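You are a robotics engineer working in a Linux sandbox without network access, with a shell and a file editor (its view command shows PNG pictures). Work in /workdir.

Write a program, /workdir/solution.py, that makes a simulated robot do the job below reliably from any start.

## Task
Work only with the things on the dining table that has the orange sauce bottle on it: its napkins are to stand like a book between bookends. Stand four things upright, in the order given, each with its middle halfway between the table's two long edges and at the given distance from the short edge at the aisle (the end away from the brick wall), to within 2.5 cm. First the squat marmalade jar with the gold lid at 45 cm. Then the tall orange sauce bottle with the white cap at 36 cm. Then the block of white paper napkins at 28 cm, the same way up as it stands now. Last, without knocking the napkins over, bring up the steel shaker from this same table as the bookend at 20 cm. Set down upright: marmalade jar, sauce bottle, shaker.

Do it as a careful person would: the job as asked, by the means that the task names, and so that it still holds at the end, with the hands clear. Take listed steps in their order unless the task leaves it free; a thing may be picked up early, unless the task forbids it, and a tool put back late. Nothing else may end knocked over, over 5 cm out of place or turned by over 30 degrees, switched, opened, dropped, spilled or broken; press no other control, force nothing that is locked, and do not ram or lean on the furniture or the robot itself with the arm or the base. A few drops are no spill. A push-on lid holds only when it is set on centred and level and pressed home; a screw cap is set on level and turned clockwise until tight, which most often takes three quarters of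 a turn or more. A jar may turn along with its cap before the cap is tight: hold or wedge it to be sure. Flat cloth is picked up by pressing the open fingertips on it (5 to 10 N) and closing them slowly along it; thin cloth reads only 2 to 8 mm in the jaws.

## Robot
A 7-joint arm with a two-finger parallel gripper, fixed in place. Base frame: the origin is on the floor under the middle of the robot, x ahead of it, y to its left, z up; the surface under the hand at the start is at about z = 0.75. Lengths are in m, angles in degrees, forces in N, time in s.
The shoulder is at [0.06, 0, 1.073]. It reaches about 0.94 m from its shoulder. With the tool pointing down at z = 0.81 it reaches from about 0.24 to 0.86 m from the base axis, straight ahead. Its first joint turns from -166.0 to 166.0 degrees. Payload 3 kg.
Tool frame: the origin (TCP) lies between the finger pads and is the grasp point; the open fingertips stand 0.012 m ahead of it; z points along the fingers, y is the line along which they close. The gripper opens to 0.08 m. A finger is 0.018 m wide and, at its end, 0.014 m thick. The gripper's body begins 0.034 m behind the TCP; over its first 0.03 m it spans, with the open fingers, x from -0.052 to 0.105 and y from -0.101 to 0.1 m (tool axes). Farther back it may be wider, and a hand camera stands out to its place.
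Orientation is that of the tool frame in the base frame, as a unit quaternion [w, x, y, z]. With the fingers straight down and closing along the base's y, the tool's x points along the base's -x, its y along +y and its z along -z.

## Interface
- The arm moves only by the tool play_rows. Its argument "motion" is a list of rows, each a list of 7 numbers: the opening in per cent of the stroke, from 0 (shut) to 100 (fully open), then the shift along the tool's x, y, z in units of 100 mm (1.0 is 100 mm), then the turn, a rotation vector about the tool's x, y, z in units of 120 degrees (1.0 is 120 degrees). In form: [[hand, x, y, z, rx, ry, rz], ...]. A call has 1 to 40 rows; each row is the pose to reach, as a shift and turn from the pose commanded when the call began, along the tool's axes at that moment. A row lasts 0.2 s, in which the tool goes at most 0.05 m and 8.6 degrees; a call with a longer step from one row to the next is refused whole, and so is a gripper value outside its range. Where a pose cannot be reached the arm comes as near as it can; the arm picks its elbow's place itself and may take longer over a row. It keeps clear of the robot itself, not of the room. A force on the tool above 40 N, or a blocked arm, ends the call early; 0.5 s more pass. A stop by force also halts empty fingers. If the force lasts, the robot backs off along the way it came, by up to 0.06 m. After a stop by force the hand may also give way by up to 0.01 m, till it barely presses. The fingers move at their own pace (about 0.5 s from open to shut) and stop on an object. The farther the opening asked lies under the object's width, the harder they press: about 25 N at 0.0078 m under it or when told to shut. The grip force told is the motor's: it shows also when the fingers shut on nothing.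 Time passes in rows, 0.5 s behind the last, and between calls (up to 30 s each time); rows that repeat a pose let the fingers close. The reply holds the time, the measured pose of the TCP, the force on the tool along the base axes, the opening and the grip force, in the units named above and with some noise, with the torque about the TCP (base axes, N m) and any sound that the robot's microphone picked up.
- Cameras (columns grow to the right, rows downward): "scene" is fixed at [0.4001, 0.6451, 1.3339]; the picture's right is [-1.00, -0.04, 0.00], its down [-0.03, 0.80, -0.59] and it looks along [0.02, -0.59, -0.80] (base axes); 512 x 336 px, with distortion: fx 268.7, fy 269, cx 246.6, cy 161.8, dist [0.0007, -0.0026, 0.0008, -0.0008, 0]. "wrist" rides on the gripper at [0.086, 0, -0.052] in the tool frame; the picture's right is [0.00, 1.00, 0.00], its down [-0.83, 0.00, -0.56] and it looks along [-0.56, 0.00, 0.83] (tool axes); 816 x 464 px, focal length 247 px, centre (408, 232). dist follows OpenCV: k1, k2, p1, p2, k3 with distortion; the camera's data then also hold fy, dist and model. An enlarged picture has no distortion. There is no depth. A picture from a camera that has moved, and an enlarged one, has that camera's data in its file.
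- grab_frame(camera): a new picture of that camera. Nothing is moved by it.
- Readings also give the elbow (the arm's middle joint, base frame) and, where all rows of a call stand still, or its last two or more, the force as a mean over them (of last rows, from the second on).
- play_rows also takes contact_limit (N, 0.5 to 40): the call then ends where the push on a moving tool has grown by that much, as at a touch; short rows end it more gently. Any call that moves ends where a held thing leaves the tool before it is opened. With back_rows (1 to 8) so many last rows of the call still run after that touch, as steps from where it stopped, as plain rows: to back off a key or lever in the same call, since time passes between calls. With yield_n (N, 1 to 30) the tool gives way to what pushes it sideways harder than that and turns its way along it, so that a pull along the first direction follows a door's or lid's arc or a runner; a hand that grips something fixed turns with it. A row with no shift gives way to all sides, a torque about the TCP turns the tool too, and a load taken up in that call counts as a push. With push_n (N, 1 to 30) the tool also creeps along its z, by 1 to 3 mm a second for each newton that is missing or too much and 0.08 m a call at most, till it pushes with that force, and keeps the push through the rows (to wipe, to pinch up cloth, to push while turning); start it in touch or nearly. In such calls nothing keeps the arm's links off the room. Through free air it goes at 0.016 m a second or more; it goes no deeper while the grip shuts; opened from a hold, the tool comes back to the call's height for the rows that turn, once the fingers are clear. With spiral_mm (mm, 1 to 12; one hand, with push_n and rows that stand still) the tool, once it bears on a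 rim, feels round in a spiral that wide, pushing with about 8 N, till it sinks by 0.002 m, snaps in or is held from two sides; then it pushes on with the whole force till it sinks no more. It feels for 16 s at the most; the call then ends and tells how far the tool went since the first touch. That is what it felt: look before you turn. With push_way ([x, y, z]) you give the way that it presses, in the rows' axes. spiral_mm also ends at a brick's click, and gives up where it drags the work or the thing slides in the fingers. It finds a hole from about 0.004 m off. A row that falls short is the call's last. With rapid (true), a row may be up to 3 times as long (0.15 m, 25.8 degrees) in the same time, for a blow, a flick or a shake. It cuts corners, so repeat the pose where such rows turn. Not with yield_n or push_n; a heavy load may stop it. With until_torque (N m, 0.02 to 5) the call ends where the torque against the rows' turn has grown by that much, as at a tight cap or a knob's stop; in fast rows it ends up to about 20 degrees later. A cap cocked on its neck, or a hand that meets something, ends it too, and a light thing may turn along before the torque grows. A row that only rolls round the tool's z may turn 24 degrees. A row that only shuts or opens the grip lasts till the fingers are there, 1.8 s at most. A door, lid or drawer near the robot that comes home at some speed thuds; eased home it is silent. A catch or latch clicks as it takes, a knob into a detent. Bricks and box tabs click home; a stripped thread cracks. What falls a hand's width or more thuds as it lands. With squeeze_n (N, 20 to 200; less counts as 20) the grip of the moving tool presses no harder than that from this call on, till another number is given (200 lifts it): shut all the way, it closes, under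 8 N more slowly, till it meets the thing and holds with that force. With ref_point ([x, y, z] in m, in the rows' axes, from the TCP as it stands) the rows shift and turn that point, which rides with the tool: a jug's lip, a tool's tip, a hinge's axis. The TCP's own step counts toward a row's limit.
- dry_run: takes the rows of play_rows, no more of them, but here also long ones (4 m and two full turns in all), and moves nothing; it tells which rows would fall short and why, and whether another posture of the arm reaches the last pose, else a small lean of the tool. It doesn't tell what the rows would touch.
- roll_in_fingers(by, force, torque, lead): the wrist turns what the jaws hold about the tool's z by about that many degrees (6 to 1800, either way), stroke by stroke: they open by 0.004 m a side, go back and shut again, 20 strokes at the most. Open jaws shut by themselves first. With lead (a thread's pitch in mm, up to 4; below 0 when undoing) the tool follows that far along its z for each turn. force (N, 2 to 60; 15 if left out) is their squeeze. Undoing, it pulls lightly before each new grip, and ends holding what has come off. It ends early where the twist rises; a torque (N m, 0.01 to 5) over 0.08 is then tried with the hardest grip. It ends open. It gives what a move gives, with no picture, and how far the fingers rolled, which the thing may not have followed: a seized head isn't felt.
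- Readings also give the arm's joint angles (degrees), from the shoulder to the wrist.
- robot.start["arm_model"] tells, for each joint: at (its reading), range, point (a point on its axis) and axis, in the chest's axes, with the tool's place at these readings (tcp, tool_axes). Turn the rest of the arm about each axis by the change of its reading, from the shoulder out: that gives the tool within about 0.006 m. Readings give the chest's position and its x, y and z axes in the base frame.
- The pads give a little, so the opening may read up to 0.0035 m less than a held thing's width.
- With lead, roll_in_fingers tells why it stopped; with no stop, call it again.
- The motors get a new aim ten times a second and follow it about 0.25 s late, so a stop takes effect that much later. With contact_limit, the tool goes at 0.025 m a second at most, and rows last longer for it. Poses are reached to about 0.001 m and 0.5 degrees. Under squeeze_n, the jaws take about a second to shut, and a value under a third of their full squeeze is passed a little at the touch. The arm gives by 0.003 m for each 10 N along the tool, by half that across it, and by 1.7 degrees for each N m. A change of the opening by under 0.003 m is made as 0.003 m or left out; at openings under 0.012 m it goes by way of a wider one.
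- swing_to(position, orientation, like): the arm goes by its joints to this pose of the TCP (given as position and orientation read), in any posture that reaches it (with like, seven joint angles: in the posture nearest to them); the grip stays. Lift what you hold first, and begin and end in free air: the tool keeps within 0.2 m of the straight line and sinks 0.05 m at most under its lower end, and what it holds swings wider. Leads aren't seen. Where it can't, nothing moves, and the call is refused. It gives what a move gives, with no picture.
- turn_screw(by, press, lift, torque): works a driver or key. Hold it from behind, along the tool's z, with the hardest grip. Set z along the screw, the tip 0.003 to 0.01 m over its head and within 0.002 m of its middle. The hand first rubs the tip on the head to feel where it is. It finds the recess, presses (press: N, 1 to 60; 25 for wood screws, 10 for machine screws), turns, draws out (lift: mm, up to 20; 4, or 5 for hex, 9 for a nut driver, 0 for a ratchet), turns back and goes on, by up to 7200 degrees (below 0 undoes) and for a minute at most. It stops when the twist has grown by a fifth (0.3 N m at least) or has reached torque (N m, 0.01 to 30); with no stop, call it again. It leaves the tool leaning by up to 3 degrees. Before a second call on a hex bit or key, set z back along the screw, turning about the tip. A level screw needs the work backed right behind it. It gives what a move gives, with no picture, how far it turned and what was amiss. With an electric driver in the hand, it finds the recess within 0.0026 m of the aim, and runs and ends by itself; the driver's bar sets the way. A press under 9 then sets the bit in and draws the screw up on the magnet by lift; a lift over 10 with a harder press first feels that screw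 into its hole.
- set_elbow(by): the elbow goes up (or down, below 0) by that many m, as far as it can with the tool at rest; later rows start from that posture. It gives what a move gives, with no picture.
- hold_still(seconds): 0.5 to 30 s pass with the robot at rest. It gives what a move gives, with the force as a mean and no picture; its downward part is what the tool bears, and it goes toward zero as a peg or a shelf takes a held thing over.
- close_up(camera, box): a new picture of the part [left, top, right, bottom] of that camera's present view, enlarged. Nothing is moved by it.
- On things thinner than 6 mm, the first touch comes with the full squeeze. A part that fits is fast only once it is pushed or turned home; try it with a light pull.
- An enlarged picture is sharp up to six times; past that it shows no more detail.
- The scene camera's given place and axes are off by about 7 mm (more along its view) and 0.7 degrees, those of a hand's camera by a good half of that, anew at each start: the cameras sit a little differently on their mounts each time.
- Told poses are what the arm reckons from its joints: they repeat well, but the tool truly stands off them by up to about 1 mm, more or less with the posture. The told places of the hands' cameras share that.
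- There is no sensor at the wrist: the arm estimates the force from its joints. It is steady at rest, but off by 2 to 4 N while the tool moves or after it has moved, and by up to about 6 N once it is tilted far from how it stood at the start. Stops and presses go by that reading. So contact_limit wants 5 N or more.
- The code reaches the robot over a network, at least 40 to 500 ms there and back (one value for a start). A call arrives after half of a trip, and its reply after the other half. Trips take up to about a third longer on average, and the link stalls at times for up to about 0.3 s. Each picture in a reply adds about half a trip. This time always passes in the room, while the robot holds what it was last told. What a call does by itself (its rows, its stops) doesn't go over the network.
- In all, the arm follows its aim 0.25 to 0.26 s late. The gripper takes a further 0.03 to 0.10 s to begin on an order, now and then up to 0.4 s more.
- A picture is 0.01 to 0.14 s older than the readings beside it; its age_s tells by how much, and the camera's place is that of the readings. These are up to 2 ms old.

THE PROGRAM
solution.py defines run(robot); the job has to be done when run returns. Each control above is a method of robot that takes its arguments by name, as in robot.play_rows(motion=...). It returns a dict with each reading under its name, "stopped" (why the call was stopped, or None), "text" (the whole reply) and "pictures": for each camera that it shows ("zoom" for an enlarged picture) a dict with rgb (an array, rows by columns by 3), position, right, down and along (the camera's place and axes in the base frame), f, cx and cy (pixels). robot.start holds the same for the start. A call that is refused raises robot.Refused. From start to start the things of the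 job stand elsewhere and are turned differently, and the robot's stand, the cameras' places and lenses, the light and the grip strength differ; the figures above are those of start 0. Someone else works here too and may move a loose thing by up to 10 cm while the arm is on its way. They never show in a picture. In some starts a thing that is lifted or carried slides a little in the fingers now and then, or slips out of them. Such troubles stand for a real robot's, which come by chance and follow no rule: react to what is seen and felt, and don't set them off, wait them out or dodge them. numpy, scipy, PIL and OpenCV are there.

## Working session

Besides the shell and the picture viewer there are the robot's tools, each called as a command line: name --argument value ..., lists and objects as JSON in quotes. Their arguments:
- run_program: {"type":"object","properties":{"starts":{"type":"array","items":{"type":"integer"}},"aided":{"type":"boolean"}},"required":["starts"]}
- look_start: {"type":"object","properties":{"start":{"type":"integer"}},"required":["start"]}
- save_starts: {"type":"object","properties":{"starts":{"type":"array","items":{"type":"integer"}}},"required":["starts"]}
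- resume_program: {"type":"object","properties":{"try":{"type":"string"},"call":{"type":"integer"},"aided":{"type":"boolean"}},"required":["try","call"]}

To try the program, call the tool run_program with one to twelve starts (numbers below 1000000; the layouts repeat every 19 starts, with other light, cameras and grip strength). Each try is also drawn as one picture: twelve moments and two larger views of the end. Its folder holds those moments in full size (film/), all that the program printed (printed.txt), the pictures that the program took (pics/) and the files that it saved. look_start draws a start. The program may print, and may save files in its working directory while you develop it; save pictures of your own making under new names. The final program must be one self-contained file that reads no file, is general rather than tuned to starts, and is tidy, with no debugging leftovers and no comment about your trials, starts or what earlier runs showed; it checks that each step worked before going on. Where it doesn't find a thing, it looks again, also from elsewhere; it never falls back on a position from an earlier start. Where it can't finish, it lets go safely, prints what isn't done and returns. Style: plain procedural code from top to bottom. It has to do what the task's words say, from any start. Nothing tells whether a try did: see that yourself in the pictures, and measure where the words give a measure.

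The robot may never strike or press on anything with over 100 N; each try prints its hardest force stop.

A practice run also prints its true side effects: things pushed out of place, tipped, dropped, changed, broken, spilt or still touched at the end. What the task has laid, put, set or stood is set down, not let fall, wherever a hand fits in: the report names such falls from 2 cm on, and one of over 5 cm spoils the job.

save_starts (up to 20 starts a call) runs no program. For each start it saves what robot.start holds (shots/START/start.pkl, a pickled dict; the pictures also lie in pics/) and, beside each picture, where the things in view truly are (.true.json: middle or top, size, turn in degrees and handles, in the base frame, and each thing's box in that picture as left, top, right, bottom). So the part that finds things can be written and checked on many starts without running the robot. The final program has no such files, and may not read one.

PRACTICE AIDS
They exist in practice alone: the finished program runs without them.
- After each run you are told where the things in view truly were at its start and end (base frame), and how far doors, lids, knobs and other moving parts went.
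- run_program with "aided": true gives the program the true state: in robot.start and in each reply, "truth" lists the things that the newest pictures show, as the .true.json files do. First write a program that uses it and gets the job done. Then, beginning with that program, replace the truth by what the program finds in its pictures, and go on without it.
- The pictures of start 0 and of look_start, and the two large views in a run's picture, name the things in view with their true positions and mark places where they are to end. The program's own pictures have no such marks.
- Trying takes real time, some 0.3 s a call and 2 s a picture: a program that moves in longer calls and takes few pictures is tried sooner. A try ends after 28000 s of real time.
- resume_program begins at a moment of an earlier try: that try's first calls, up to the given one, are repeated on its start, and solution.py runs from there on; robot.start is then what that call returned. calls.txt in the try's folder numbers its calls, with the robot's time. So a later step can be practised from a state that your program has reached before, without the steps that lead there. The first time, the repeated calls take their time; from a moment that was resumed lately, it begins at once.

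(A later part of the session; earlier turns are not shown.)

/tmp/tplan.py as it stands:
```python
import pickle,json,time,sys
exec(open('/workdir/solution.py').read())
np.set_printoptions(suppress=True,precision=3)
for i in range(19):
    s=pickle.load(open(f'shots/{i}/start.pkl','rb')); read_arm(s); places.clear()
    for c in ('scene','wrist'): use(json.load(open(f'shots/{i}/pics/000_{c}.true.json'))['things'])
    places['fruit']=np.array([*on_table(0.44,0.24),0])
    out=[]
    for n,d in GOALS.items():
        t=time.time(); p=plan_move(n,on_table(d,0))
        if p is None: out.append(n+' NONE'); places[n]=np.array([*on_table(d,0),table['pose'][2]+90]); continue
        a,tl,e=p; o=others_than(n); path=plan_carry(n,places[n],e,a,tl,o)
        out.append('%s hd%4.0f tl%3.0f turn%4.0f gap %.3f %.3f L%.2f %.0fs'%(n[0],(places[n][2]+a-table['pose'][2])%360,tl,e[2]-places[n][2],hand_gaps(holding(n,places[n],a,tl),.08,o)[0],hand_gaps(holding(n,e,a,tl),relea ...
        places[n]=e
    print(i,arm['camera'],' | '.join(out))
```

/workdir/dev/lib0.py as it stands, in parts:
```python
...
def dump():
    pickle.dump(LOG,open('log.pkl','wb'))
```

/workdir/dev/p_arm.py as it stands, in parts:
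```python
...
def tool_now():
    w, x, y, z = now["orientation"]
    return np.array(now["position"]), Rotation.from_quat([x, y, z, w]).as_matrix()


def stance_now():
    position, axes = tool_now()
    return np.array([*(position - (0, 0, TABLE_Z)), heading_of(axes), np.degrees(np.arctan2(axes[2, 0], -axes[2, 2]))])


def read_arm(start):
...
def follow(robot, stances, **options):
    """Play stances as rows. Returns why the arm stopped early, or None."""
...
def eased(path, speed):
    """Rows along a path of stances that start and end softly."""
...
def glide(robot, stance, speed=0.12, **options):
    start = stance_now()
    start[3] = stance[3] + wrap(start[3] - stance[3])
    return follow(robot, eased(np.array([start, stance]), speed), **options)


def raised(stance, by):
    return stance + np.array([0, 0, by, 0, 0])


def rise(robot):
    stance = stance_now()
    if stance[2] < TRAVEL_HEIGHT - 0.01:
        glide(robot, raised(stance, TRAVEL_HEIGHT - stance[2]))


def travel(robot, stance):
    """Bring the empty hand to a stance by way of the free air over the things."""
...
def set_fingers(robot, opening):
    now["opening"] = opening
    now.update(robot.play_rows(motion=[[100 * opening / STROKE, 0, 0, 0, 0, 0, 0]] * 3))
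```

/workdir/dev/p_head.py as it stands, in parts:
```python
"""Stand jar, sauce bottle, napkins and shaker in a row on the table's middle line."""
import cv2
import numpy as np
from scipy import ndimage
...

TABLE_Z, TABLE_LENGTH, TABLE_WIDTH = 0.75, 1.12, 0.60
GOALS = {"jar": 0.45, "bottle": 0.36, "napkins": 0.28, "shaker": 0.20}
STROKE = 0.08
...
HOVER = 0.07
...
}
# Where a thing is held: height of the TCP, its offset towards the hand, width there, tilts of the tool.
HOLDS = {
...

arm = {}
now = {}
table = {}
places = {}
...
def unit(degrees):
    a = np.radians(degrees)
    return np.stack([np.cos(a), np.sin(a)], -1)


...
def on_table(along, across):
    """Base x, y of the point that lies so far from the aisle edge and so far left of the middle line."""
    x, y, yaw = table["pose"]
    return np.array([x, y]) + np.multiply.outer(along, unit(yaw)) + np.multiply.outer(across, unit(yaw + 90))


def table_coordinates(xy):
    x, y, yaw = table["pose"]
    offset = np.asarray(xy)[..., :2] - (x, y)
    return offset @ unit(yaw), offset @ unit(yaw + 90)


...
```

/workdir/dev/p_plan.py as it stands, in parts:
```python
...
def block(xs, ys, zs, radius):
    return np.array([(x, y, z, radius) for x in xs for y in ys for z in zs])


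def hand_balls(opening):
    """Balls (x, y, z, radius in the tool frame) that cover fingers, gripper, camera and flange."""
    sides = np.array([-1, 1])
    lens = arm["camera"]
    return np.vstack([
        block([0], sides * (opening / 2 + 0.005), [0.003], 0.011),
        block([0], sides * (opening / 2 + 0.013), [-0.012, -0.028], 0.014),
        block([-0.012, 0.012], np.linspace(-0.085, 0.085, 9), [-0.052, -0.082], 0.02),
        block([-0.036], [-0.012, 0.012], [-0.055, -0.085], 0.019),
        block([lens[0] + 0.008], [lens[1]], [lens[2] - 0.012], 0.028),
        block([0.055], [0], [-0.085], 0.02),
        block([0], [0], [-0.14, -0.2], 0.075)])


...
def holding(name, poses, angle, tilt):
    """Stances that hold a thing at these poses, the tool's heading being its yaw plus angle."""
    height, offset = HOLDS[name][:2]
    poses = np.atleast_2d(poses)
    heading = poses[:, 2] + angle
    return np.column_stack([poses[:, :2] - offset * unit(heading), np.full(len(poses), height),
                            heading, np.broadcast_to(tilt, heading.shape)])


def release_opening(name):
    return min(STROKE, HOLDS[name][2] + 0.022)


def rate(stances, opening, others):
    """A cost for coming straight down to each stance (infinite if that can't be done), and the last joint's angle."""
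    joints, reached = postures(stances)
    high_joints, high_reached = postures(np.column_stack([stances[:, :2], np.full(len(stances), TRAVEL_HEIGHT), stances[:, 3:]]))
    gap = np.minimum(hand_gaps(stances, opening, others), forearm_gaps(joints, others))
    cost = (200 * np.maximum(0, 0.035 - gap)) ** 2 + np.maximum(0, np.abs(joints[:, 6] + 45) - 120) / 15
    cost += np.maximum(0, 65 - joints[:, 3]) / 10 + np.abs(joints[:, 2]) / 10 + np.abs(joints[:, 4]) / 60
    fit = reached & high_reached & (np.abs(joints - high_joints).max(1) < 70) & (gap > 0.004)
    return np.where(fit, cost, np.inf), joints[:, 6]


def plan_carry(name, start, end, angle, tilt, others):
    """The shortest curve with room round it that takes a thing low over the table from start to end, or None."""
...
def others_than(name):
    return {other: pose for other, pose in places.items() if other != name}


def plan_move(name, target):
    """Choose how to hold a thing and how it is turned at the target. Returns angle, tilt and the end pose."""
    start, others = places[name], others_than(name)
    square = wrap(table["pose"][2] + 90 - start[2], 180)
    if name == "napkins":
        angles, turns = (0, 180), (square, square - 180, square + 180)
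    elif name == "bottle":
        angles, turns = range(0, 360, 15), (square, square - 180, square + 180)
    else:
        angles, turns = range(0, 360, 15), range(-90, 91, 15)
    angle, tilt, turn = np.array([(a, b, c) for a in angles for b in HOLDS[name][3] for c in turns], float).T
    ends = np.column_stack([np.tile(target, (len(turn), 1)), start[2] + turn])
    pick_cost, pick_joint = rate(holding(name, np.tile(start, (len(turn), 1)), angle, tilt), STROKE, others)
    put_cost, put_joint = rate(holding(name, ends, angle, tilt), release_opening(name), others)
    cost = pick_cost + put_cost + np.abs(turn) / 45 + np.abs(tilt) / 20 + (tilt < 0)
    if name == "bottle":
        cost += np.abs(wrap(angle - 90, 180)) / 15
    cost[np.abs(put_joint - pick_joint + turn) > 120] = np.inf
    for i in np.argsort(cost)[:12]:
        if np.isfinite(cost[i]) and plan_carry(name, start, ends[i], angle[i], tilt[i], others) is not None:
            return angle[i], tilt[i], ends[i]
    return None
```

View /workdir/dev/v.png

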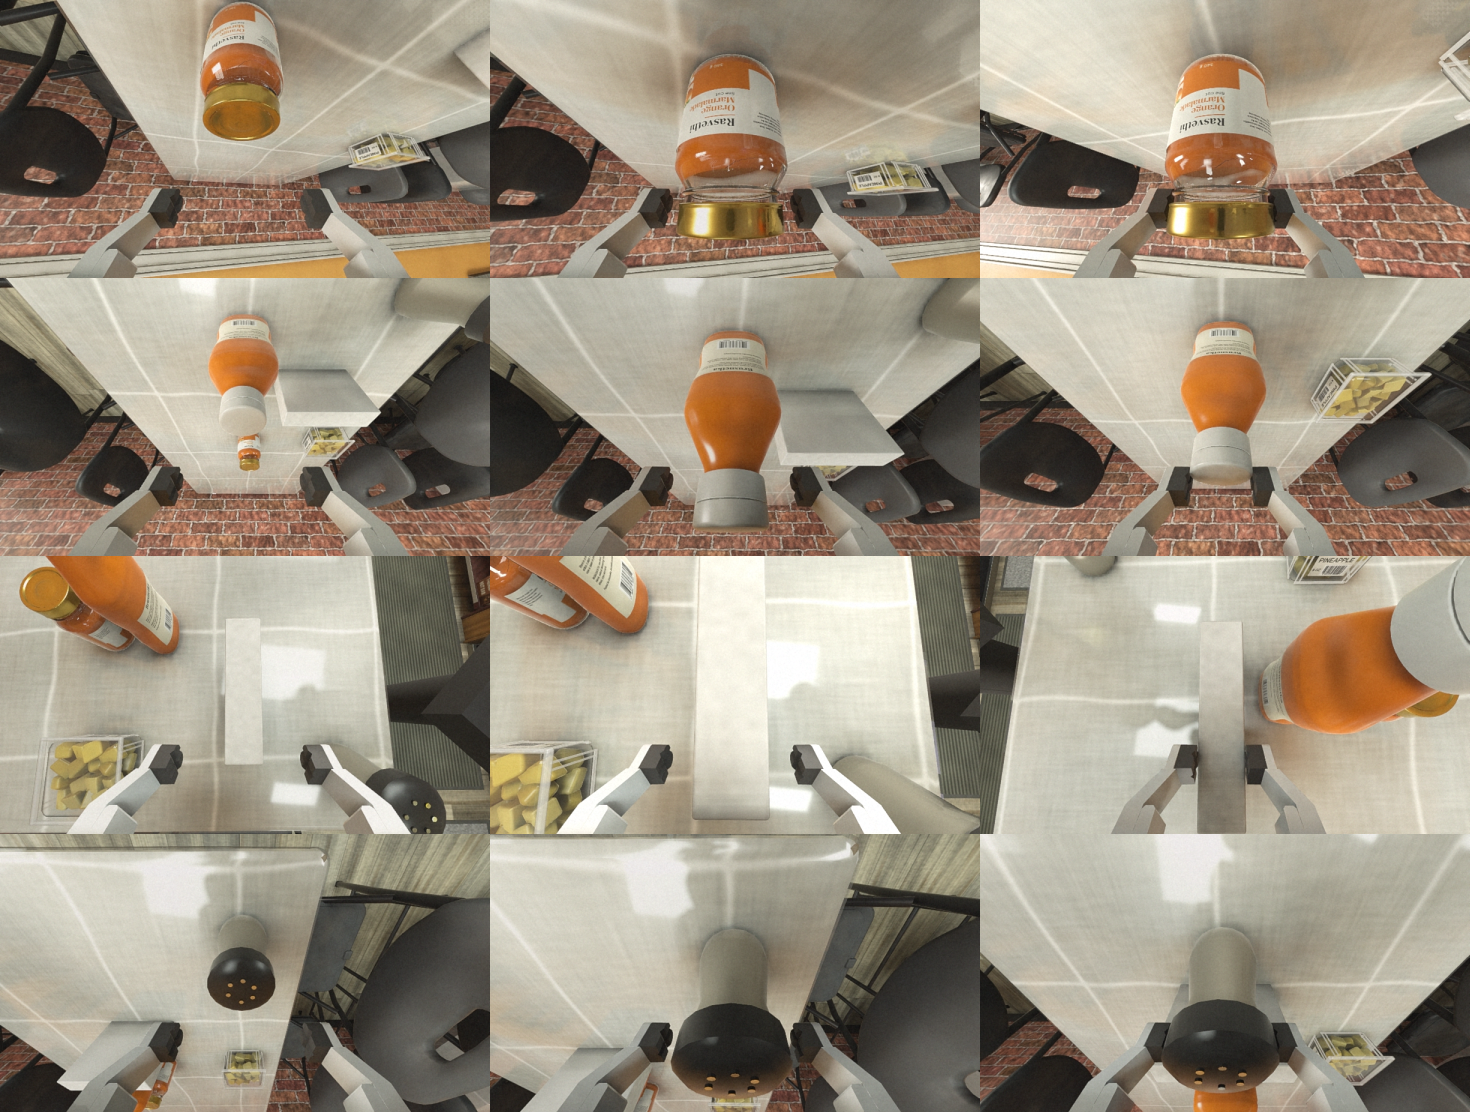

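View /workdir/dev/v2.png

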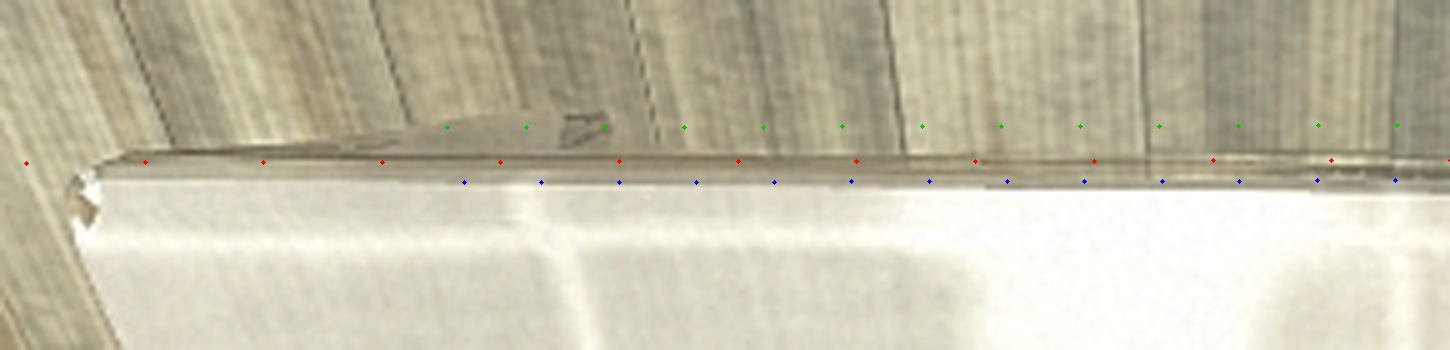

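```bash
cd /workdir && python3 - <<'E'
import re
h=open('dev/p_head.py').read()
h=h.replace("0.75, 1.12, 0.60","0.75, 1.21, 0.695")
a=h.index("# Where a thing is held"); b=h.index("arm = {}")
h=h[:a]+'''# How a thing is held: its top, how far its rim reaches from the TCP towards the hand, the lowest
# height for the TCP, the TCP's offset from its middle, its width in the jaws, the tool's tilts.
Hold = namedtuple("Hold", "top rim lowest offset width tilts")
HOLDS = {
    "jar": Hold(0.106, 0.031, 0.097, 0.0, 0.0605, (0, 15, 30, 40, -15, -30)),
    "bottle": Hold(0.209, 0.020, 0.180, 0.0, 0.0395, (0, 15, 25, -15, -25)),
    "napkins": Hold(0.124, 0.0175, 0.100, 0.056, 0.033, (40, 50, 60)),
    "shaker": Hold(0.130, 0.020, 0.107, 0.0, 0.0635, (0, 15, 30, -15, -30)),
}

'''+h[b:]
h=h.replace("import cv2\n","from collections import namedtuple\n\nimport cv2\n")
open('dev/p_head.py','w').write(h)
p=open('dev/p_plan.py').read()
p=p.replace('''        block([0], [0], [-0.14, -0.2], 0.075)])''','''        block([0], [0.055], [-0.11], 0.028),
        block([0.04], [-0.04], [-0.14], 0.042),
        block([0], [0], [-0.13, -0.17, -0.21], 0.052)])''')
p=p.replace('''    height, offset = HOLDS[name][:2]
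    poses = np.atleast_2d(poses)
    heading = poses[:, 2] + angle
    return np.column_stack([poses[:, :2] - offset * unit(heading), np.full(len(poses), height),
                            heading, np.broadcast_to(tilt, heading.shape)])''','''    hold = HOLDS[name]
    poses = np.atleast_2d(poses)
    heading = poses[:, 2] + angle
    tilt = np.broadcast_to(tilt, heading.shape)
    cos, sin = unit(np.abs(tilt)).T
    height = np.maximum(hold.lowest, hold.top - (0.028 - hold.rim * sin) / cos)
    return np.column_stack([poses[:, :2] - hold.offset * unit(heading), height, heading, tilt])''')
p=p.replace("HOLDS[name][2] + 0.022","HOLDS[name].width + 0.026").replace("HOLDS[name][2]","HOLDS[name].width").replace("HOLDS[name][3]","HOLDS[name].tilts").replace("(gap > 0.004)","(gap > 0.007)")
open('dev/p_plan.py','w').write(p)
E
cat > dev/p_aided.py <<'E'

import pickle, time
LOG=[]; OUT=[]; STATE={}
NAMES={"orange marmalade jar":"jar","burger sauce bottle":"bottle","paper napkins":"napkins","oregano shaker":"shaker","fruit box":"fruit"}
def say(*a): OUT.append(' '.join(str(x) for x in a))
def st(): return {k:now[k] for k in ("position","orientation","grip_width","time")}
def see(robot,tag,camera="wrist"):
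    r=robot.grab_frame(camera=camera)
    LOG.append((tag,st(),r["pictures"][camera],r["truth"]))
    use(r["truth"],tag)
def use(truth,tag=''):
    for t in truth:
        if t["name"] in NAMES:
            n=NAMES[t["name"]]; p=np.array([*t["centre"][:2],t["yaw"]])
            if n in places and np.linalg.norm(p[:2]-places[n][:2])>0.004 and n!=STATE.get('held'): say('   MOVED',tag,n,places[n],'->',p,'tilt',t['tilt'])
            places[n]=p; STATE[n]=t
        if t["name"]=="second dining table":
            table["pose"]=np.array([*(np.array(t["top"][:2])-0.605*unit(t["yaw"])),t["yaw"]])
def tell(tag,name):
    use(now['truth'],tag); t=STATE[name]; s=stance_now()
    say('  %-6s t=%.0f h=%.3f'%(tag,now['time'],s[2]),'F',now['contact_force'],'w',now['grip_width'],now['grip_force'],'| off',(1000*(np.array(t['centre'][:2])-s[:2])).round(),'foot %.0f'%(1000*(t['foot_top_z'][0]-.75)),'tilt',t['tilt'],(now['stopped'] or '')[15:50])
def has(name): return now['grip_force']>5 and abs(now['grip_width']-HOLDS[name].width)<0.005
def move(robot,name,target):
    for attempt in range(5):
        if np.linalg.norm(places[name][:2]-target)<0.008 or STATE[name]['tilt']>20: return True
        plan=plan_move(name,target); say(name,np.round(table_coordinates(places[name]),3),plan and (float(plan[0]),float(plan[1])))
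        if plan is None: return False
        angle,tilt,end=plan; first=places[name].copy()
        travel(robot,holding(name,places[name],angle,tilt)[0]); see(robot,name+' above')
        if np.linalg.norm(places[name][:2]-first[:2])>0.01: continue
        glide(robot,raised(holding(name,places[name],angle,tilt)[0],HOVER)); see(robot,name+' hover')
        if np.linalg.norm(places[name][:2]-first[:2])>0.01: continue
        grasp=holding(name,places[name],angle,tilt)[0]
        path=plan_carry(name,places[name],end,angle,tilt,others_than(name))
        stop=glide(robot,grasp,0.025,contact_limit=7); see(robot,name+' around')
        if stop or np.linalg.norm(places[name][:2]-first[:2])>0.01: tell('down',name); rise(robot); see(robot,'again'); continue
        set_fingers(robot,HOLDS[name].width-0.008); tell('shut',name); STATE['held']=name
        stop=glide(robot,path[0],0.025); see(robot,name+' lifted'); tell('lift',name)
        rows=eased(path,0.025); arrived=False
        for part in np.array_split(rows,int(np.ceil(len(rows)/16))):
            if not has(name) or STATE[name]['foot_top_z'][0]<0.768: break
            stop=follow(robot,part,contact_limit=7); see(robot,name+' carried')
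            if stop or not has(name) or STATE[name]['foot_top_z'][0]<0.777: tell('carry',name)
        else: arrived=True
        if has(name):
            s=stance_now(); s[2]=grasp[2]-0.004; glide(robot,s,0.012,contact_limit=6); tell('put',name)
        else:
            glide(robot,raised(stance_now(),0.02),0.05)
        set_fingers(robot,release_opening(name))
        glide(robot,raised(stance_now(),HOVER),0.06); set_fingers(robot,STROKE); see(robot,name+' left'); tell('left',name); STATE['held']=None; rise(robot); see(robot,name+' risen')
    return True
def run(robot):
    np.set_printoptions(suppress=True,linewidth=200)
    read_arm(robot.start); use(robot.start["truth"])
    for c in ("scene","wrist"): LOG.append(("start "+c,st(),robot.start["pictures"][c],robot.start["truth"]))
    s=stance_now(); glide(robot,np.array([s[0],s[1],0.42,s[3],15])); see(robot,'raised')
    yaw=table["pose"][2]
    for u,v,hd in ((0.2,0,180),(0.28,-0.12,270),(0.28,0.12,90)):
        travel(robot,np.array([*on_table(u,v),0.40,yaw+hd,25])); see(robot,'survey')
    for name,dist in GOALS.items():
        if not move(robot,name,on_table(dist-0.012,0)):
            move(robot,'bottle',on_table(0.12,-0.25)); move(robot,name,on_table(dist-0.012,0))
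    travel(robot,np.array([*on_table(0.2,0),0.40,yaw+180,25])); see(robot,'end'); see(robot,'end scene','scene')
    pickle.dump(LOG,open('log.pkl','wb')); open('out.txt','w').write('\n'.join(OUT)+'\n')
E
cat dev/p_head.py dev/p_arm.py dev/p_plan.py dev/p_aided.py > solution.py
sed -i "s/on_table(0.44,0.24)/on_table(0.485,0.24)/; s/on_table(d,0)/on_table(d-0.012,0)/g" /tmp/tplan.py; python3 /tmp/tplan.py | sed 's/\[[^]]*\]//; s/  */ /g' | cut -d'|' -f1,2
```

```text
0 j hd 182 tl-15 turn 0 gap 0.108 0.050 L0.21 2s | b hd 180 tl 0 turn 0 gap 0.083 0.080 L0.19 1s 
1 j hd 231 tl 30 turn 45 gap 0.034 0.083 L0.20 2s | b hd 180 tl 0 turn 0 gap 0.204 0.087 L0.23 1s 
2 j hd 288 tl 15 turn 45 gap 0.033 0.075 L0.15 2s | b hd 180 tl 0 turn 0 gap 0.207 0.060 L0.26 1s 
3 j hd 294 tl 0 turn 0 gap 0.038 0.081 L0.09 2s | b hd 180 tl 0 turn 0 gap 0.150 0.087 L0.30 1s 
4 j hd 106 tl 0 turn 0 gap 0.069 0.097 L0.09 2s | b hd 180 tl 0 turn 0 gap 0.061 0.087 L0.19 1s 
5 j hd 302 tl 15 turn 0 gap 0.047 0.083 L0.16 2s | b hd 180 tl 0 turn 0 gap 0.205 0.064 L0.27 1s 
6 j hd 112 tl 0 turn 0 gap 0.037 0.109 L0.22 2s | b hd 180 tl 0 turn 0 gap 0.111 0.087 L0.48 1s 
7 j hd 116 tl 0 turn 0 gap 0.045 0.081 L0.23 2s | b hd 180 tl 0 turn 0 gap 0.067 0.087 L0.22 1s 
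8 j hd 333 tl 15 turn 0 gap 0.178 0.093 L0.13 2s | b hd 180 tl 0 turn 0 gap 0.152 0.087 L0.28 1s 
9 j hd 325 tl 15 turn 0 gap 0.140 0.094 L0.16 2s | b hd 180 tl 0 turn 0 gap 0.094 0.087 L0.21 1s 
10 j hd 343 tl 0 turn 0 gap 0.024 0.058 L0.12 2s | b hd 180 tl 0 turn 0 gap 0.133 0.050 L0.15 1s 
11 j hd 305 tl-15 turn 0 gap 0.045 0.062 L0.28 2s | b hd 180 tl 0 turn 0 gap 0.118 0.055 L0.12 1s 
12 j hd 335 tl 15 turn 0 gap 0.193 0.093 L0.19 2s | b hd 180 tl 0 turn 0 gap 0.058 0.080 L0.15 1s 
13 j hd 323 tl 30 turn 0 gap 0.157 0.085 L0.19 2s | b hd 180 tl 0 turn 0 gap 0.183 0.087 L0.25 1s 
14 j hd 113 tl 0 turn 0 gap 0.082 0.110 L0.21 2s | b hd 180 tl 0 turn 0 gap 0.121 0.087 L0.24 1s 
15 j hd 117 tl 0 turn 0 gap 0.110 0.114 L0.04 2s | b hd 180 tl 0 turn 0 gap 0.085 0.087 L0.30 1s 
16 jar NONE | b hd 180 tl 0 turn 0 gap 0.107 0.087 L0.22 1s 
17 j hd 332 tl 15 turn 0 gap 0.191 0.093 L0.16 2s | b hd 180 tl 0 turn 0 gap 0.092 0.087 L0.25 1s 
18 j hd 231 tl 30 turn 15 gap 0.033 0.107 L0.25 2s | b hd 180 tl 0 turn 0 gap 0.134 0.087 L0.28 1s 
```

run_program --starts '[0,5,6,16,2,10]' --aided true

```text
start 0: the program ran to its end; ended at 172 s after 99 calls; force stops 0; side effects: none; picture: runs/006_start0/film.png
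truly, at the start (base frame, m): orange marmalade jar middle [0.744, 0.317, 0.801], turned 17.0 degrees; second dining table top [0.806, 0.636, 0.75], turned 45.0 degrees; burger sauce bottle middle [0.506, 0.315, 0.848], turned 135.0 degrees; paper napkins middle [0.472, 0.479, 0.812], turned 135.0 degrees; oregano shaker middle [0.283, 0.452, 0.815], turned 45.0 degrees; burger sauce bottle flip lid middle [0.507, 0.316, 0.95], turned to -0.0 degrees (shut 0.0, open 150.0)
truly, at the end (base frame, m): orange marmalade jar middle [0.688, 0.519, 0.801], turned 17.0 degrees; second dining table top [0.806, 0.636, 0.75], turned 45.0 degrees; burger sauce bottle middle [0.626, 0.455, 0.848], turned 135.0 degrees; paper napkins middle [0.568, 0.398, 0.812], turned 135.0 degrees; oregano shaker middle [0.512, 0.341, 0.815], turned 45.0 degrees; burger sauce bottle flip lid middle [0.626, 0.455, 0.95], turned to -0.0 degrees (shut 0.0, open 150.0); lid middle [0.688, 0.519, 0.849], turned 17.0 degrees
truly, parts that move: burger sauce bottle flip lid turns from 0 (shut) to 150 (open) degrees: -0 at the start, -0 to -0 on the way, -0 at the end

start 5: the program ran to its end; ended at 212 s after 119 calls; force stops 0; side effects: none; picture: runs/006_start5/film.png
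truly, at the start (base frame, m): orange marmalade jar middle [0.704, -0.169, 0.801], turned -13.0 degrees; second dining table top [1.02, -0.12, 0.75], turned 0.0 degrees; burger sauce bottle middle [0.561, -0.306, 0.848], turned 90.0 degrees; paper napkins middle [0.699, 0.017, 0.812], turned 90.0 degrees; oregano shaker middle [0.52, 0.12, 0.815], turned 0.0 degrees; burger sauce bottle flip lid middle [0.561, -0.306, 0.95], turned to -0.0 degrees (shut 0.0, open 150.0); lid middle [0.704, -0.169, 0.849], turned -13.0 degrees
truly, at the end (base frame, m): orange marmalade jar middle [0.855, -0.122, 0.801], turned -9.0 degrees; second dining table top [1.02, -0.12, 0.75], turned 0.0 degrees; burger sauce bottle middle [0.762, -0.119, 0.848], turned 91.0 degrees; paper napkins middle [0.683, -0.121, 0.812], turned 90.0 degrees; oregano shaker middle [0.603, -0.12, 0.815], turned 0.0 degrees; burger sauce bottle flip lid middle [0.763, -0.119, 0.95], turned to -0.0 degrees (shut 0.0, open 150.0); lid middle [0.855, -0.122, 0.849], turned -9.0 degrees
truly, parts that move: burger sauce bottle flip lid turns from 0 (shut) to 150 (open) degrees: -0 at the start, -0 to -0 on the way, -0 at the end

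start 6: the program ran to its end; ended at 333 s after 190 calls; force stops 0; side effects: none; picture: runs/006_start6/film.png
truly, at the start (base frame, m): orange marmalade jar middle [0.623, 0.337, 0.801], turned 22.0 degrees; second dining table top [0.7, 0.672, 0.75], turned 45.0 degrees; burger sauce bottle middle [0.372, 0.256, 0.848], turned 135.0 degrees; paper napkins middle [0.435, 0.374, 0.812], turned 135.0 degrees; oregano shaker middle [0.177, 0.488, 0.815], turned 45.0 degrees; burger sauce bottle flip lid middle [0.372, 0.256, 0.95], turned to -0.0 degrees (shut 0.0, open 150.0); lid middle [0.623, 0.337, 0.849], turned 22.0 degrees
truly, at the end (base frame, m): orange marmalade jar middle [0.583, 0.554, 0.801], turned 25.0 degrees; second dining table top [0.7, 0.672, 0.75], turned 45.0 degrees; burger sauce bottle middle [0.519, 0.49, 0.848], turned 134.0 degrees; paper napkins middle [0.46, 0.432, 0.812], turned 135.0 degrees; oregano shaker middle [0.406, 0.377, 0.815], turned 35.0 degrees; burger sauce bottle flip lid middle [0.519, 0.49, 0.95], turned to -0.0 degrees (shut 0.0, open 150.0); lid middle [0.583, 0.554, 0.849], turned 25.0 degrees
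truly, parts that move: burger sauce bottle flip lid turns from 0 (shut) to 150 (open) degrees: -0 at the start, -0 to 0.3 on the way, -0 at the end

start 16: the program ran to its end; ended at 235 s after 127 calls; force stops 0; side effects: none; picture: runs/006_start16/film.png
truly, at the start (base frame, m): orange marmalade jar middle [0.53, 0.38, 0.801], turned -49.0 degrees; second dining table top [0.771, 0.672, 0.75], turned 45.0 degrees; burger sauce bottle middle [0.518, 0.284, 0.848], turned 135.0 degrees; paper napkins middle [0.44, 0.486, 0.812], turned 135.0 degrees; oregano shaker middle [0.247, 0.488, 0.815], turned 45.0 degrees; burger sauce bottle flip lid middle [0.518, 0.284, 0.95], turned to -0.0 degrees (shut 0.0, open 150.0); lid middle [0.53, 0.38, 0.849], turned -49.0 degrees
truly, at the end (base frame, m): orange marmalade jar middle [0.653, 0.555, 0.801], turned -80.0 degrees; second dining table top [0.771, 0.672, 0.75], turned 45.0 degrees; burger sauce bottle middle [0.59, 0.49, 0.848], turned 134.0 degrees; paper napkins middle [0.533, 0.434, 0.812], turned 135.0 degrees; oregano shaker middle [0.477, 0.376, 0.815], turned 44.0 degrees; burger sauce bottle flip lid middle [0.591, 0.49, 0.95], turned to -0.0 degrees (shut 0.0, open 150.0); lid middle [0.653, 0.555, 0.849], turned -80.0 degrees
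truly, parts that move: burger sauce bottle flip lid turns from 0 (shut) to 150 (open) degrees: -0 at the start, -0 to -0 on the way, -0 at the end

start 2: the program ran to its end; ended at 211 s after 101 calls; force stops 0; side effects: shaker tipped; picture: runs/006_start2/film.png
truly, at the start (base frame, m): orange marmalade jar middle [0.603, 0.394, 0.801], turned 48.0 degrees; second dining table top [0.806, 0.636, 0.75], turned 45.0 degrees; burger sauce bottle middle [0.634, 0.197, 0.848], turned 135.0 degrees; paper napkins middle [0.486, 0.521, 0.812], turned 135.0 degrees; oregano shaker middle [0.283, 0.452, 0.815], turned 45.0 degrees
truly, at the end (base frame, m): orange marmalade jar middle [0.69, 0.518, 0.801], turned 95.0 degrees; second dining table top [0.806, 0.636, 0.75], turned 45.0 degrees; burger sauce bottle middle [0.629, 0.457, 0.848], turned 128.0 degrees; paper napkins middle [0.591, 0.423, 0.812], turned 111.0 degrees; oregano shaker middle [0.489, 0.41, 0.784], turned 121.0 degrees; burger sauce bottle flip lid middle [0.63, 0.457, 0.95], turned to -0.0 degrees (shut 0.0, open 150.0); lid middle [0.69, 0.518, 0.849], turned 95.0 degrees
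truly, parts that move: burger sauce bottle flip lid turns from 0 (shut) to 150 (open) degrees: -0 at the start, -0 to -0 on the way, -0 at the end

start 10: the program ran to its end; ended at 197 s after 115 calls; force stops 0; side effects: none; picture: runs/006_start10/film.png
truly, at the start (base frame, m): orange marmalade jar middle [0.655, 0.365, 0.801], turned 163.0 degrees; second dining table top [0.771, 0.601, 0.75], turned 45.0 degrees; burger sauce bottle middle [0.604, 0.27, 0.848], turned 135.0 degrees; paper napkins middle [0.479, 0.505, 0.812], turned 135.0 degrees; oregano shaker middle [0.247, 0.417, 0.815], turned 45.0 degrees; burger sauce bottle flip lid middle [0.604, 0.27, 0.95], turned to -0.0 degrees (shut 0.0, open 150.0)
truly, at the end (base frame, m): orange marmalade jar middle [0.653, 0.482, 0.801], turned 163.0 degrees; second dining table top [0.771, 0.601, 0.75], turned 45.0 degrees; burger sauce bottle middle [0.59, 0.419, 0.848], turned 136.0 degrees; paper napkins middle [0.532, 0.362, 0.812], turned 135.0 degrees; oregano shaker middle [0.478, 0.306, 0.815], turned 45.0 degrees; burger sauce bottle flip lid middle [0.59, 0.419, 0.95], turned to -0.0 degrees (shut 0.0, open 150.0); lid middle [0.653, 0.482, 0.849], turned 163.0 degrees
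truly, parts that move: burger sauce bottle flip lid turns from 0 (shut) to 150 (open) degrees: -0 at the start, -0 to -0 on the way, -0 at the end
```

```bash
cd /workdir && for s in 2; do echo == $s; cat runs/006_start$s/out.txt | sed 's/ F \[[^]]*, \([^]]*\)\]/ Fz \1/; s/  */ /g; s/the force on the tool cha.*/touch/' | cut -c1-130; done; for s in 0 5 6 16 10; do echo == $s; grep -E 'MOVED|carry|lift.*(left|foot ([0-9]|1[0-9]|2[0-6]) )' runs/006_start$s/out.txt | sed 's/ F \[[^]]*, \([^]]*\)\]/ Fz \1/; s/  */ /g; s/the force on the tool cha.*/touch/' | cut -c1-130 | head -14; done
```

```text
== 2
jar [ 0.29 -0.028] (285.0, 15.0)
 shut t=35 h=0.097 Fz -0.6 w 0.06 43.0 | off [0. 0.] foot 0 tilt 0 
 lift t=38 h=0.127 Fz -4.8 w 0.0599 42.2 | off [0. 0.] foot 30 tilt 0 
 put t=55 h=0.097 Fz -4.5 w 0.0599 42.2 | off [ 1. -0.] foot 0 tilt 0 18: touch
 left t=61 h=0.167 Fz -0.8 w 0.0798 0.0 | off [2. 0.] foot 0 tilt 0 
bottle [ 0.173 -0.189] (90.0, 0.0)
 shut t=81 h=0.182 Fz 0.3 w 0.0395 42.2 | off [ 0. -0.] foot 0 tilt 0 
 lift t=84 h=0.211 Fz -7.7 w 0.0395 41.8 | off [-0. 0.] foot 29 tilt 0 
 put t=106 h=0.182 Fz -2.7 w 0.0395 42.0 | off [-1. 0.] foot 0 tilt 0 16: touch
 left t=112 h=0.252 Fz -0.4 w 0.0796 0.0 | off [-0. 1.] foot 0 tilt 0 
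napkins [0.297 0.145] (180.0, 50.0)
 shut t=130 h=0.102 Fz -0.3 w 0.0308 40.3 | off [ 40. -40.] foot 0 tilt 0 
 lift t=133 h=0.131 Fz -1.8 w 0.0308 40.1 | off [ 40. -39.] foot 29 tilt 1 
 put t=150 h=0.101 Fz 0.3 w 0.0308 40.2 | off [ 39. -39.] foot 0 tilt 0 18: touch
 left t=156 h=0.171 Fz 0.6 w 0.0798 0.0 | off [ 40. -38.] foot 0 tilt 0 
shaker [0.105 0.24 ] (345.0, 15.0)
 shut t=177 h=0.107 Fz -0.8 w 0.0635 43.3 | off [-1. 0.] foot 0 tilt 0 
 lift t=180 h=0.137 Fz -2.7 w 0.0635 43.2 | off [-1. 0.] foot 30 tilt 0 
 MOVED shaker carried bottle [ 0.624 0.455 135. ] -> [ 0.629 0.457 128. ] tilt 0
 MOVED shaker carried napkins [ 0.569 0.399 135. ] -> [ 0.591 0.423 111. ] tilt 0
 carry t=192 h=0.137 Fz -1.4 w 0.0534 0.0 | off [61. 51.] foot -11 tilt 86 10: the held thing left the tool; t
 left t=201 h=0.227 Fz -0.2 w 0.08 0.1 | off [55. 44.] foot -19 tilt 93 
== 0
== 5
 lift t=32 h=0.127 Fz 0.4 w 0.0521 0.1 | off [-4. -1.] foot 0 tilt 0 9: the held thing left the tool; th
== 6
 lift t=30 h=0.127 Fz 1.5 w 0.0521 0.1 | off [-1. -3.] foot 0 tilt 0 11: the held thing left the tool; t
 lift t=99 h=0.209 Fz -5.9 w 0.0396 23.4 | off [ 1. -2.] foot 12 tilt 1 
 carry t=180 h=0.129 Fz 0.4 w 0.0322 24.0 | off [ 34. -34.] foot 0 tilt 8 
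 MOVED shaker hover shaker [ 0.177 0.488 45. ] -> [ 0.21 0.406 37. ] tilt 0
 lift t=252 h=0.137 Fz -3.1 w 0.0624 28.2 | off [ 0. -0.] foot 11 tilt 0 
 carry t=282 h=0.141 Fz 9.3 w 0.0547 3.3 | off [1. 1.] foot 0 tilt 0 16: touch
== 16
== 10
 lift t=104 h=0.130 Fz 1.5 w 0.0321 21.4 | off [ 37. -37.] foot 11 tilt 1 
```

```bash
cd /workdir && cat > /tmp/seq.py <<'E'
import pickle,numpy as np,cv2,sys
L=pickle.load(open(f'runs/{sys.argv[1]}/log.pkl','rb'))
sel=[l for l in L if l[0].startswith(sys.argv[2]) or l[0]=='end']
ims=[]
for l in sel[int(sys.argv[3]):]:
    im=cv2.resize(l[2]['rgb'][:,:,::-1],None,fx=0.45,fy=0.45,interpolation=cv2.INTER_AREA); cv2.putText(im,'%s %.0f'%(l[0],l[1]['time']),(3,15),0,0.5,(0,0,255),1); ims.append(im)
    t=[t for t in l[3] if sys.argv[2] in t['name'] and 'tilt' in t]
    print(l[0],l[1]['position'],l[1]['grip_width'],t and (t[0]['centre'],t[0]['tilt']))
while len(ims)%4: ims.append(0*ims[0])
cv2.imwrite('dev/v.png',np.vstack([np.hstack(ims[i:i+4]) for i in range(0,len(ims),4)]))
E
python3 /tmp/seq.py 006_start2 shaker 2
```

```text
shaker around [0.2838, 0.4517, 0.8566] 0.0798 ([0.283, 0.452, 0.815], 0)
shaker lifted [0.2826, 0.4516, 0.8869] 0.0635 ([0.282, 0.452, 0.845], 0)
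shaker carried [0.332, 0.4147, 0.8865] 0.0635 ([0.331, 0.415, 0.845], 0)
shaker carried [0.3926, 0.3828, 0.8874] 0.0635 ([0.392, 0.383, 0.846], 1)
shaker carried [0.434, 0.3656, 0.887] 0.0534 ([0.489, 0.41, 0.784], 93)
shaker left [0.4339, 0.3655, 0.9769] 0.08 ([0.489, 0.41, 0.784], 93)
shaker risen [0.4337, 0.365, 1.0799] 0.08 ([0.489, 0.41, 0.784], 93)
end [0.5197, 0.3494, 1.1496] 0.08 ([0.489, 0.41, 0.784], 93)
```

View /workdir/dev/v.png

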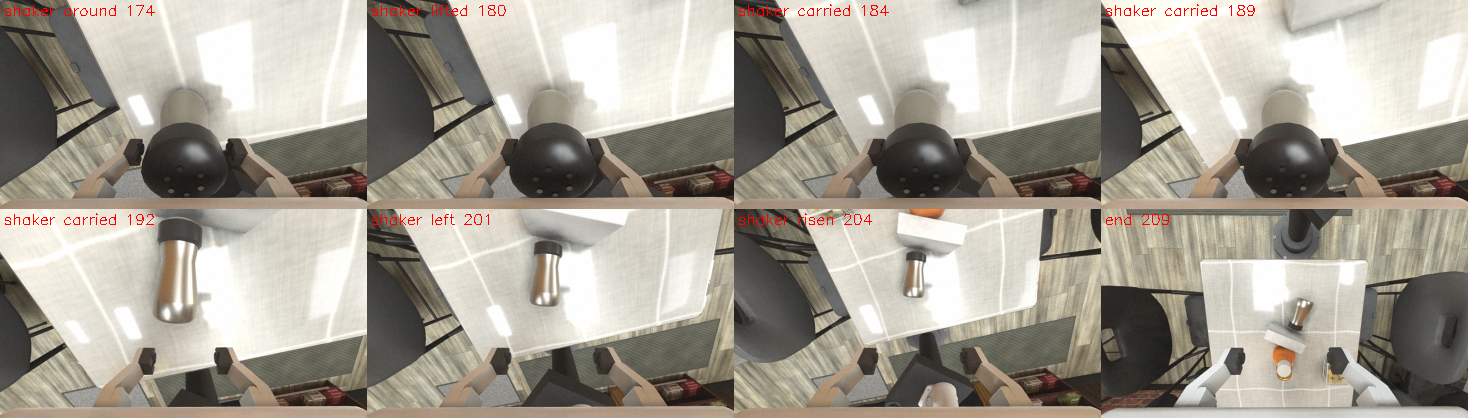

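```bash
cd /workdir && cat > dev/p_see.py <<'E'

# ---------------------------------------------------------------- seeing

def rings(*levels):
    """Corners of a convex part made of level ellipses, each given as height, half length and half width."""
    circle = unit(np.arange(0, 360, 12))
    return np.vstack([np.column_stack([circle * (level[1], level[-1]), np.full(len(circle), level[0])]) for level in levels])


def slab(half_length, half_width, *heights):
    return np.array([(x * half_length, y * half_width, z) for z in heights for x, y in ((-1, -1), (1, -1), (1, 1), (-1, 1))])


def fallen(parts, middle, radius):
    """The parts of a thing that lies on its side, its top pointing along its yaw."""
    return [(colour, corners[:, [2, 0, 1]] + (-middle, 0, radius)) for colour, corners in parts]


SHAPES = {
    "jar": [("gold", rings((0.092, 0.0305), (0.105, 0.0305))),
            ("orange", rings((0.0, 0.032), (0.006, 0.036), (0.068, 0.036), (0.079, 0.031)))],
    "bottle": [("white", rings((0.183, 0.020), (0.208, 0.020))),
               ("orange", rings((0.145, 0.028, 0.023), (0.183, 0.017, 0.017))),
               ("orange", rings((0.085, 0.039, 0.026), (0.11, 0.041, 0.027), (0.125, 0.038, 0.026), (0.145, 0.028, 0.023))),
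               ("orange", rings((0.0, 0.035, 0.022), (0.012, 0.040, 0.026), (0.085, 0.038, 0.026)))],
    "napkins": [("white", slab(0.0735, 0.0185, 0.124)), ("grey", slab(0.0735, 0.0185, 0.0, 0.124))],
    "shaker": [("black", rings((0.105, 0.0325), (0.120, 0.032), (0.127, 0.02), (0.130, 0.004))),
               ("grey", rings((0.0, 0.035), (0.02, 0.037), (0.09, 0.026), (0.105, 0.026)))],
}
SHAPES["fallen bottle"] = fallen(SHAPES["bottle"], 0.098, 0.026)
SHAPES["fallen shaker"] = fallen(SHAPES["shaker"], 0.065, 0.035)
SHAPES["fallen jar"] = fallen(SHAPES["jar"], 0.052, 0.036)


def placed(points, pose):
    """Points of a thing in the base frame. A pose is x, y, yaw and, for a thing in the air, its lift."""
    xy = pose[:2] + points[..., :1] * unit(pose[2]) + points[..., 1:2] * unit(pose[2] + 90)
    return np.concatenate([xy, points[..., 2:] + TABLE_Z + sum(pose[3:])], -1)


def project(view, points, error=None):
    """Pixels of points, allowing for the way the hand's camera sits on its mount."""
    local = (points - view["position"]) @ np.array([view["right"], view["down"], view["along"]]).T
    if view["on_hand"]:
        error = arm["mount_error"] if error is None else error
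        local = local @ Rotation.from_rotvec(error[3:]).as_matrix().T + error[:3]
    pixels = view["f"] * local[..., :2] / np.maximum(local[..., 2:], 1e-4)
    return np.clip(pixels + (view["cx"], view["cy"]), -9999, 9999)


def sample(image, pixels):
    """An image's values at these pixels, zero outside it."""
    flat = np.asarray(pixels, np.float32).reshape(-1, 2)
    padded = np.zeros((len(flat) // 1024 + 1, 1024, 2), np.float32)
    padded.reshape(-1, 2)[:len(flat)] = flat
    values = cv2.remap(image, padded, None, cv2.INTER_LINEAR)
    return values.reshape(-1, *image.shape[2:])[:len(flat)].reshape(pixels.shape[:-1] + image.shape[2:])


def ramp(values, low, high):
    return np.clip((values - low) / (high - low), 0, 1)


def make_view(picture, on_hand):
    """A picture with the part that the gripper hides, its colours against the cloth's, and its edges."""
    view = dict(picture, on_hand=on_hand)
    clear = np.zeros(picture["rgb"].shape[:2], np.uint8)
    clear[3:-3, 3:-3] = 1
    if on_hand:
        position, axes = tool_now()
        inner = now["grip_width"] / 2
        tip = [(0.013, inner - 0.002, inner + 0.014), (-0.010, inner - 0.002, inner + 0.019)]
        root = [(-0.008, inner + 0.002, inner + 0.019), (-0.036, inner + 0.006, inner + 0.030)]
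        solids = [[(x, side * y, z) for x in (-0.011, 0.011) for z, *ys in part for y in ys] for side in (-1, 1) for part in (tip, root)]
        solids.append([(x, y, z) for x in (-0.03, 0.022) for y in (-0.1, 0.1) for z in (-0.033, -0.06)])
        for solid in solids:
            hull = cv2.convexHull(project(view, position + np.array(solid) @ axes.T).astype(np.int32))
            cv2.fillConvexPoly(clear, hull, 0)
        clear = cv2.erode(clear, np.ones((11, 11), np.uint8))
    view["clear"] = clear.astype(np.float32)
    tones = np.log(cv2.GaussianBlur(picture["rgb"].astype(np.float32), (0, 0), 0.7) + 15)
    if "pose" in table:
        spots = on_table(*np.meshgrid(np.linspace(0.03, 0.8, 60), np.linspace(-0.32, 0.32, 50))).reshape(-1, 2)
        pixels = project(view, np.column_stack([spots, np.full(len(spots), TABLE_Z)]))
        tones -= np.median(sample(tones, pixels)[sample(view["clear"], pixels) > 0.99], axis=0)
    view["tones"] = tones
    across, down = cv2.Sobel(tones, -1, 1, 0, scale=1 / 8), cv2.Sobel(tones, -1, 0, 1, scale=1 / 8)
    xx, yy, xy = (across ** 2).mean(2), (down ** 2).mean(2), (across * down).mean(2)
    view["edges"] = np.dstack([xx - yy, 2 * xy]) * (clear / (xx + yy + 0.012 ** 2))[..., None].astype(np.float32)
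    red, green, blue = tones.transpose(2, 0, 1)
    warm, hue = red - blue, (red - green) / np.maximum(red - blue, 0.05)
    pale = ramp(np.ptp(tones, axis=2), 0.45, 0.25)
    colours = {"orange": ramp(warm, 0.45, 0.75) * ramp(hue, 0.3, 0.42),
               "gold": ramp(warm, 0.3, 0.6) * ramp(hue, 0.45, 0.33),
               "black": ramp(red, -0.5, -0.95) * ramp(warm, 0.6, 0.35),
               "white": pale * ramp(green, -0.75, -0.45),
               "grey": pale * ramp(green, -1.2, -0.8)}
    view["colours"] = {name: (amount * view["clear"]).astype(np.float32) for name, amount in colours.items()}
    return view


def look(robot):
    return make_view(robot.grab_frame(camera="wrist")["pictures"]["wrist"], True)


def silhouettes(name, pose, view):
    """For each part of a thing: its colour, the corners on its outline, their pixels, its distance."""
    found = []
    for colour, corners in SHAPES[name]:
        points = placed(corners, pose)
        pixels = project(view, points)
        order = cv2.convexHull(pixels.astype(np.float32), returnPoints=False)[:, 0]
        found.append((colour, corners[order], pixels[order], np.linalg.norm(points.mean(0) - view["position"])))
    return found


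def covered(pixels, hull, margin):
    sides = np.roll(hull, -1, 0) - hull
    outward = sides[:, ::-1] * (1, -1) / (np.linalg.norm(sides, axis=1, keepdims=True) + 1e-9)
    return (pixels @ outward.T - (hull * outward).sum(1)).max(1) < margin


def outline(name, pose, view, others=None):
    """Points of a thing (in its own frame) that show as edges, their normals in the picture, and coloured spots."""
    parts = silhouettes(name, pose, view)
    screens = [part for other, place in (others or {}).items() if other in SHAPES for part in silhouettes(other, place, view)]
    points, normals, spots = [], [], []
    for index, (colour, corners, hull, distance) in enumerate(parts):
        sides = np.roll(hull, -1, 0) - hull
        ends = np.cumsum(np.linalg.norm(np.roll(corners, -1, 0) - corners, axis=1))
        marks = np.interp((np.arange(40) + 0.5) / 40 * ends[-1], [0, *ends], np.arange(len(ends) + 1))
        side = marks.astype(int)
        rim = corners[side] + (np.roll(corners, -1, 0) - corners)[side] * (marks - side)[:, None]
        inner = rim[::2] * 0.7 + corners.mean(0) * 0.3
        rim_pixels, inner_pixels = project(view, placed(rim, pose)), project(view, placed(inner, pose))
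        shown, inner_shown = np.ones(len(rim), bool), np.ones(len(inner), bool)
        for k, (other_colour, _, other_hull, other_distance) in enumerate(parts + screens):
            if k != index and (other_distance < distance or k < len(parts) and other_colour == colour):
                shown &= ~covered(rim_pixels, other_hull, 1.0)
                inner_shown &= ~covered(inner_pixels, other_hull, 0.0) | (other_colour == colour and k < len(parts))
        points.append(rim[shown])
        normals.append((sides[side, ::-1] * (1, -1) / (np.linalg.norm(sides[side], axis=1, keepdims=True) + 1e-9))[shown])
        spots.append((colour, inner[inner_shown]))
    return np.vstack(points), np.vstack(normals), spots

E
cat > dev/data.py <<'E'
import pickle,glob,json,time,sys,os
src=''.join(open('/workdir/dev/'+f).read() for f in ('p_head.py','p_arm.py','p_plan.py','p_see.py','p_find.py') if os.path.exists('/workdir/dev/'+f))
exec(src)
np.set_printoptions(suppress=True,precision=4,linewidth=200)
NAMES={"orange marmalade jar":"jar","burger sauce bottle":"bottle","paper napkins":"napkins","oregano shaker":"shaker","fruit box":"fruit"}
def load(run):
    L=pickle.load(open(f'/workdir/runs/{run}/log.pkl','rb'))
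    read_arm(pickle.load(open('/workdir/shots/%d/start.pkl'%(int(run.split('start')[1])%19),'rb'))); arm['mount_error']=np.zeros(6)
    tb=[t for l in L for t in l[3] if t['name']=='second dining table'][0]
    table['pose']=np.array([*(np.array(tb["top"][:2])-0.605*unit(tb["yaw"])),tb["yaw"]])
    return L
def view_of(l):
    now.update(l[1]); return make_view(l[2],'scene' not in l[0])
def truth_of(l):
    return {NAMES[t['name']]:np.array([*t['centre'][:2],t['yaw'],t['centre'][2]-0.75-{'jar':.0513,'bottle':.0978,'napkins':.062,'shaker':.065,'fruit':.03}[NAMES[t['name']]]]) for t in l[3] if t['name'] in NAMES and t['tilt']<4}
def draw(view,things,k=2):
    im=cv2.resize(view['rgb'][:,:,::-1],None,fx=k,fy=k,interpolation=cv2.INTER_CUBIC)
    for c in cv2.findContours(view['clear'].astype(np.uint8),cv2.RETR_LIST,cv2.CHAIN_APPROX_SIMPLE)[0]: cv2.polylines(im,[c*k],True,(0,255,0),1)
    for n,p in things.items():
        if n not in SHAPES: continue
        pts,nr,spots=outline(n,p,view,{o:q for o,q in things.items() if o!=n})
        for x,y in project(view,placed(pts,p)): cv2.circle(im,(int((x+.5)*k),int((y+.5)*k)),1,(255,0,0),-1)
    return im
def grid(ims,cols):
    ims=list(ims)
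    while len(ims)%cols: ims.append(0*ims[0])
    return np.vstack([np.hstack(ims[i:i+cols]) for i in range(0,len(ims),cols)])
E
cat > /tmp/ov.py <<'E'
exec(open('/workdir/dev/data.py').read())
L=load('006_start0'); ims=[]
for tag in ('survey','bottle hover','bottle around','jar around','shaker around','shaker left'):
    l=[l for l in L if l[0]==tag][0]; v=view_of(l); ims.append(draw(v,truth_of(l),1)[:,140:676])
cv2.imwrite('/workdir/dev/v.png',grid(ims,3))
E
python3 /tmp/ov.py
```

```text
Traceback (most recent call last):
  File "/tmp/ov.py", line 4, in <module>
    l=[l for l in L if l[0]==tag][0]; v=view_of(l); ims.append(draw(v,truth_of(l),1)[:,140:676])
                                                               ~~~~^^^^^^^^^^^^^^^^^
  File "<string>", line 21, in draw
  File "<string>", line 474, in outline
IndexError: index 1 is out of bounds for axis 0 with size 1
```

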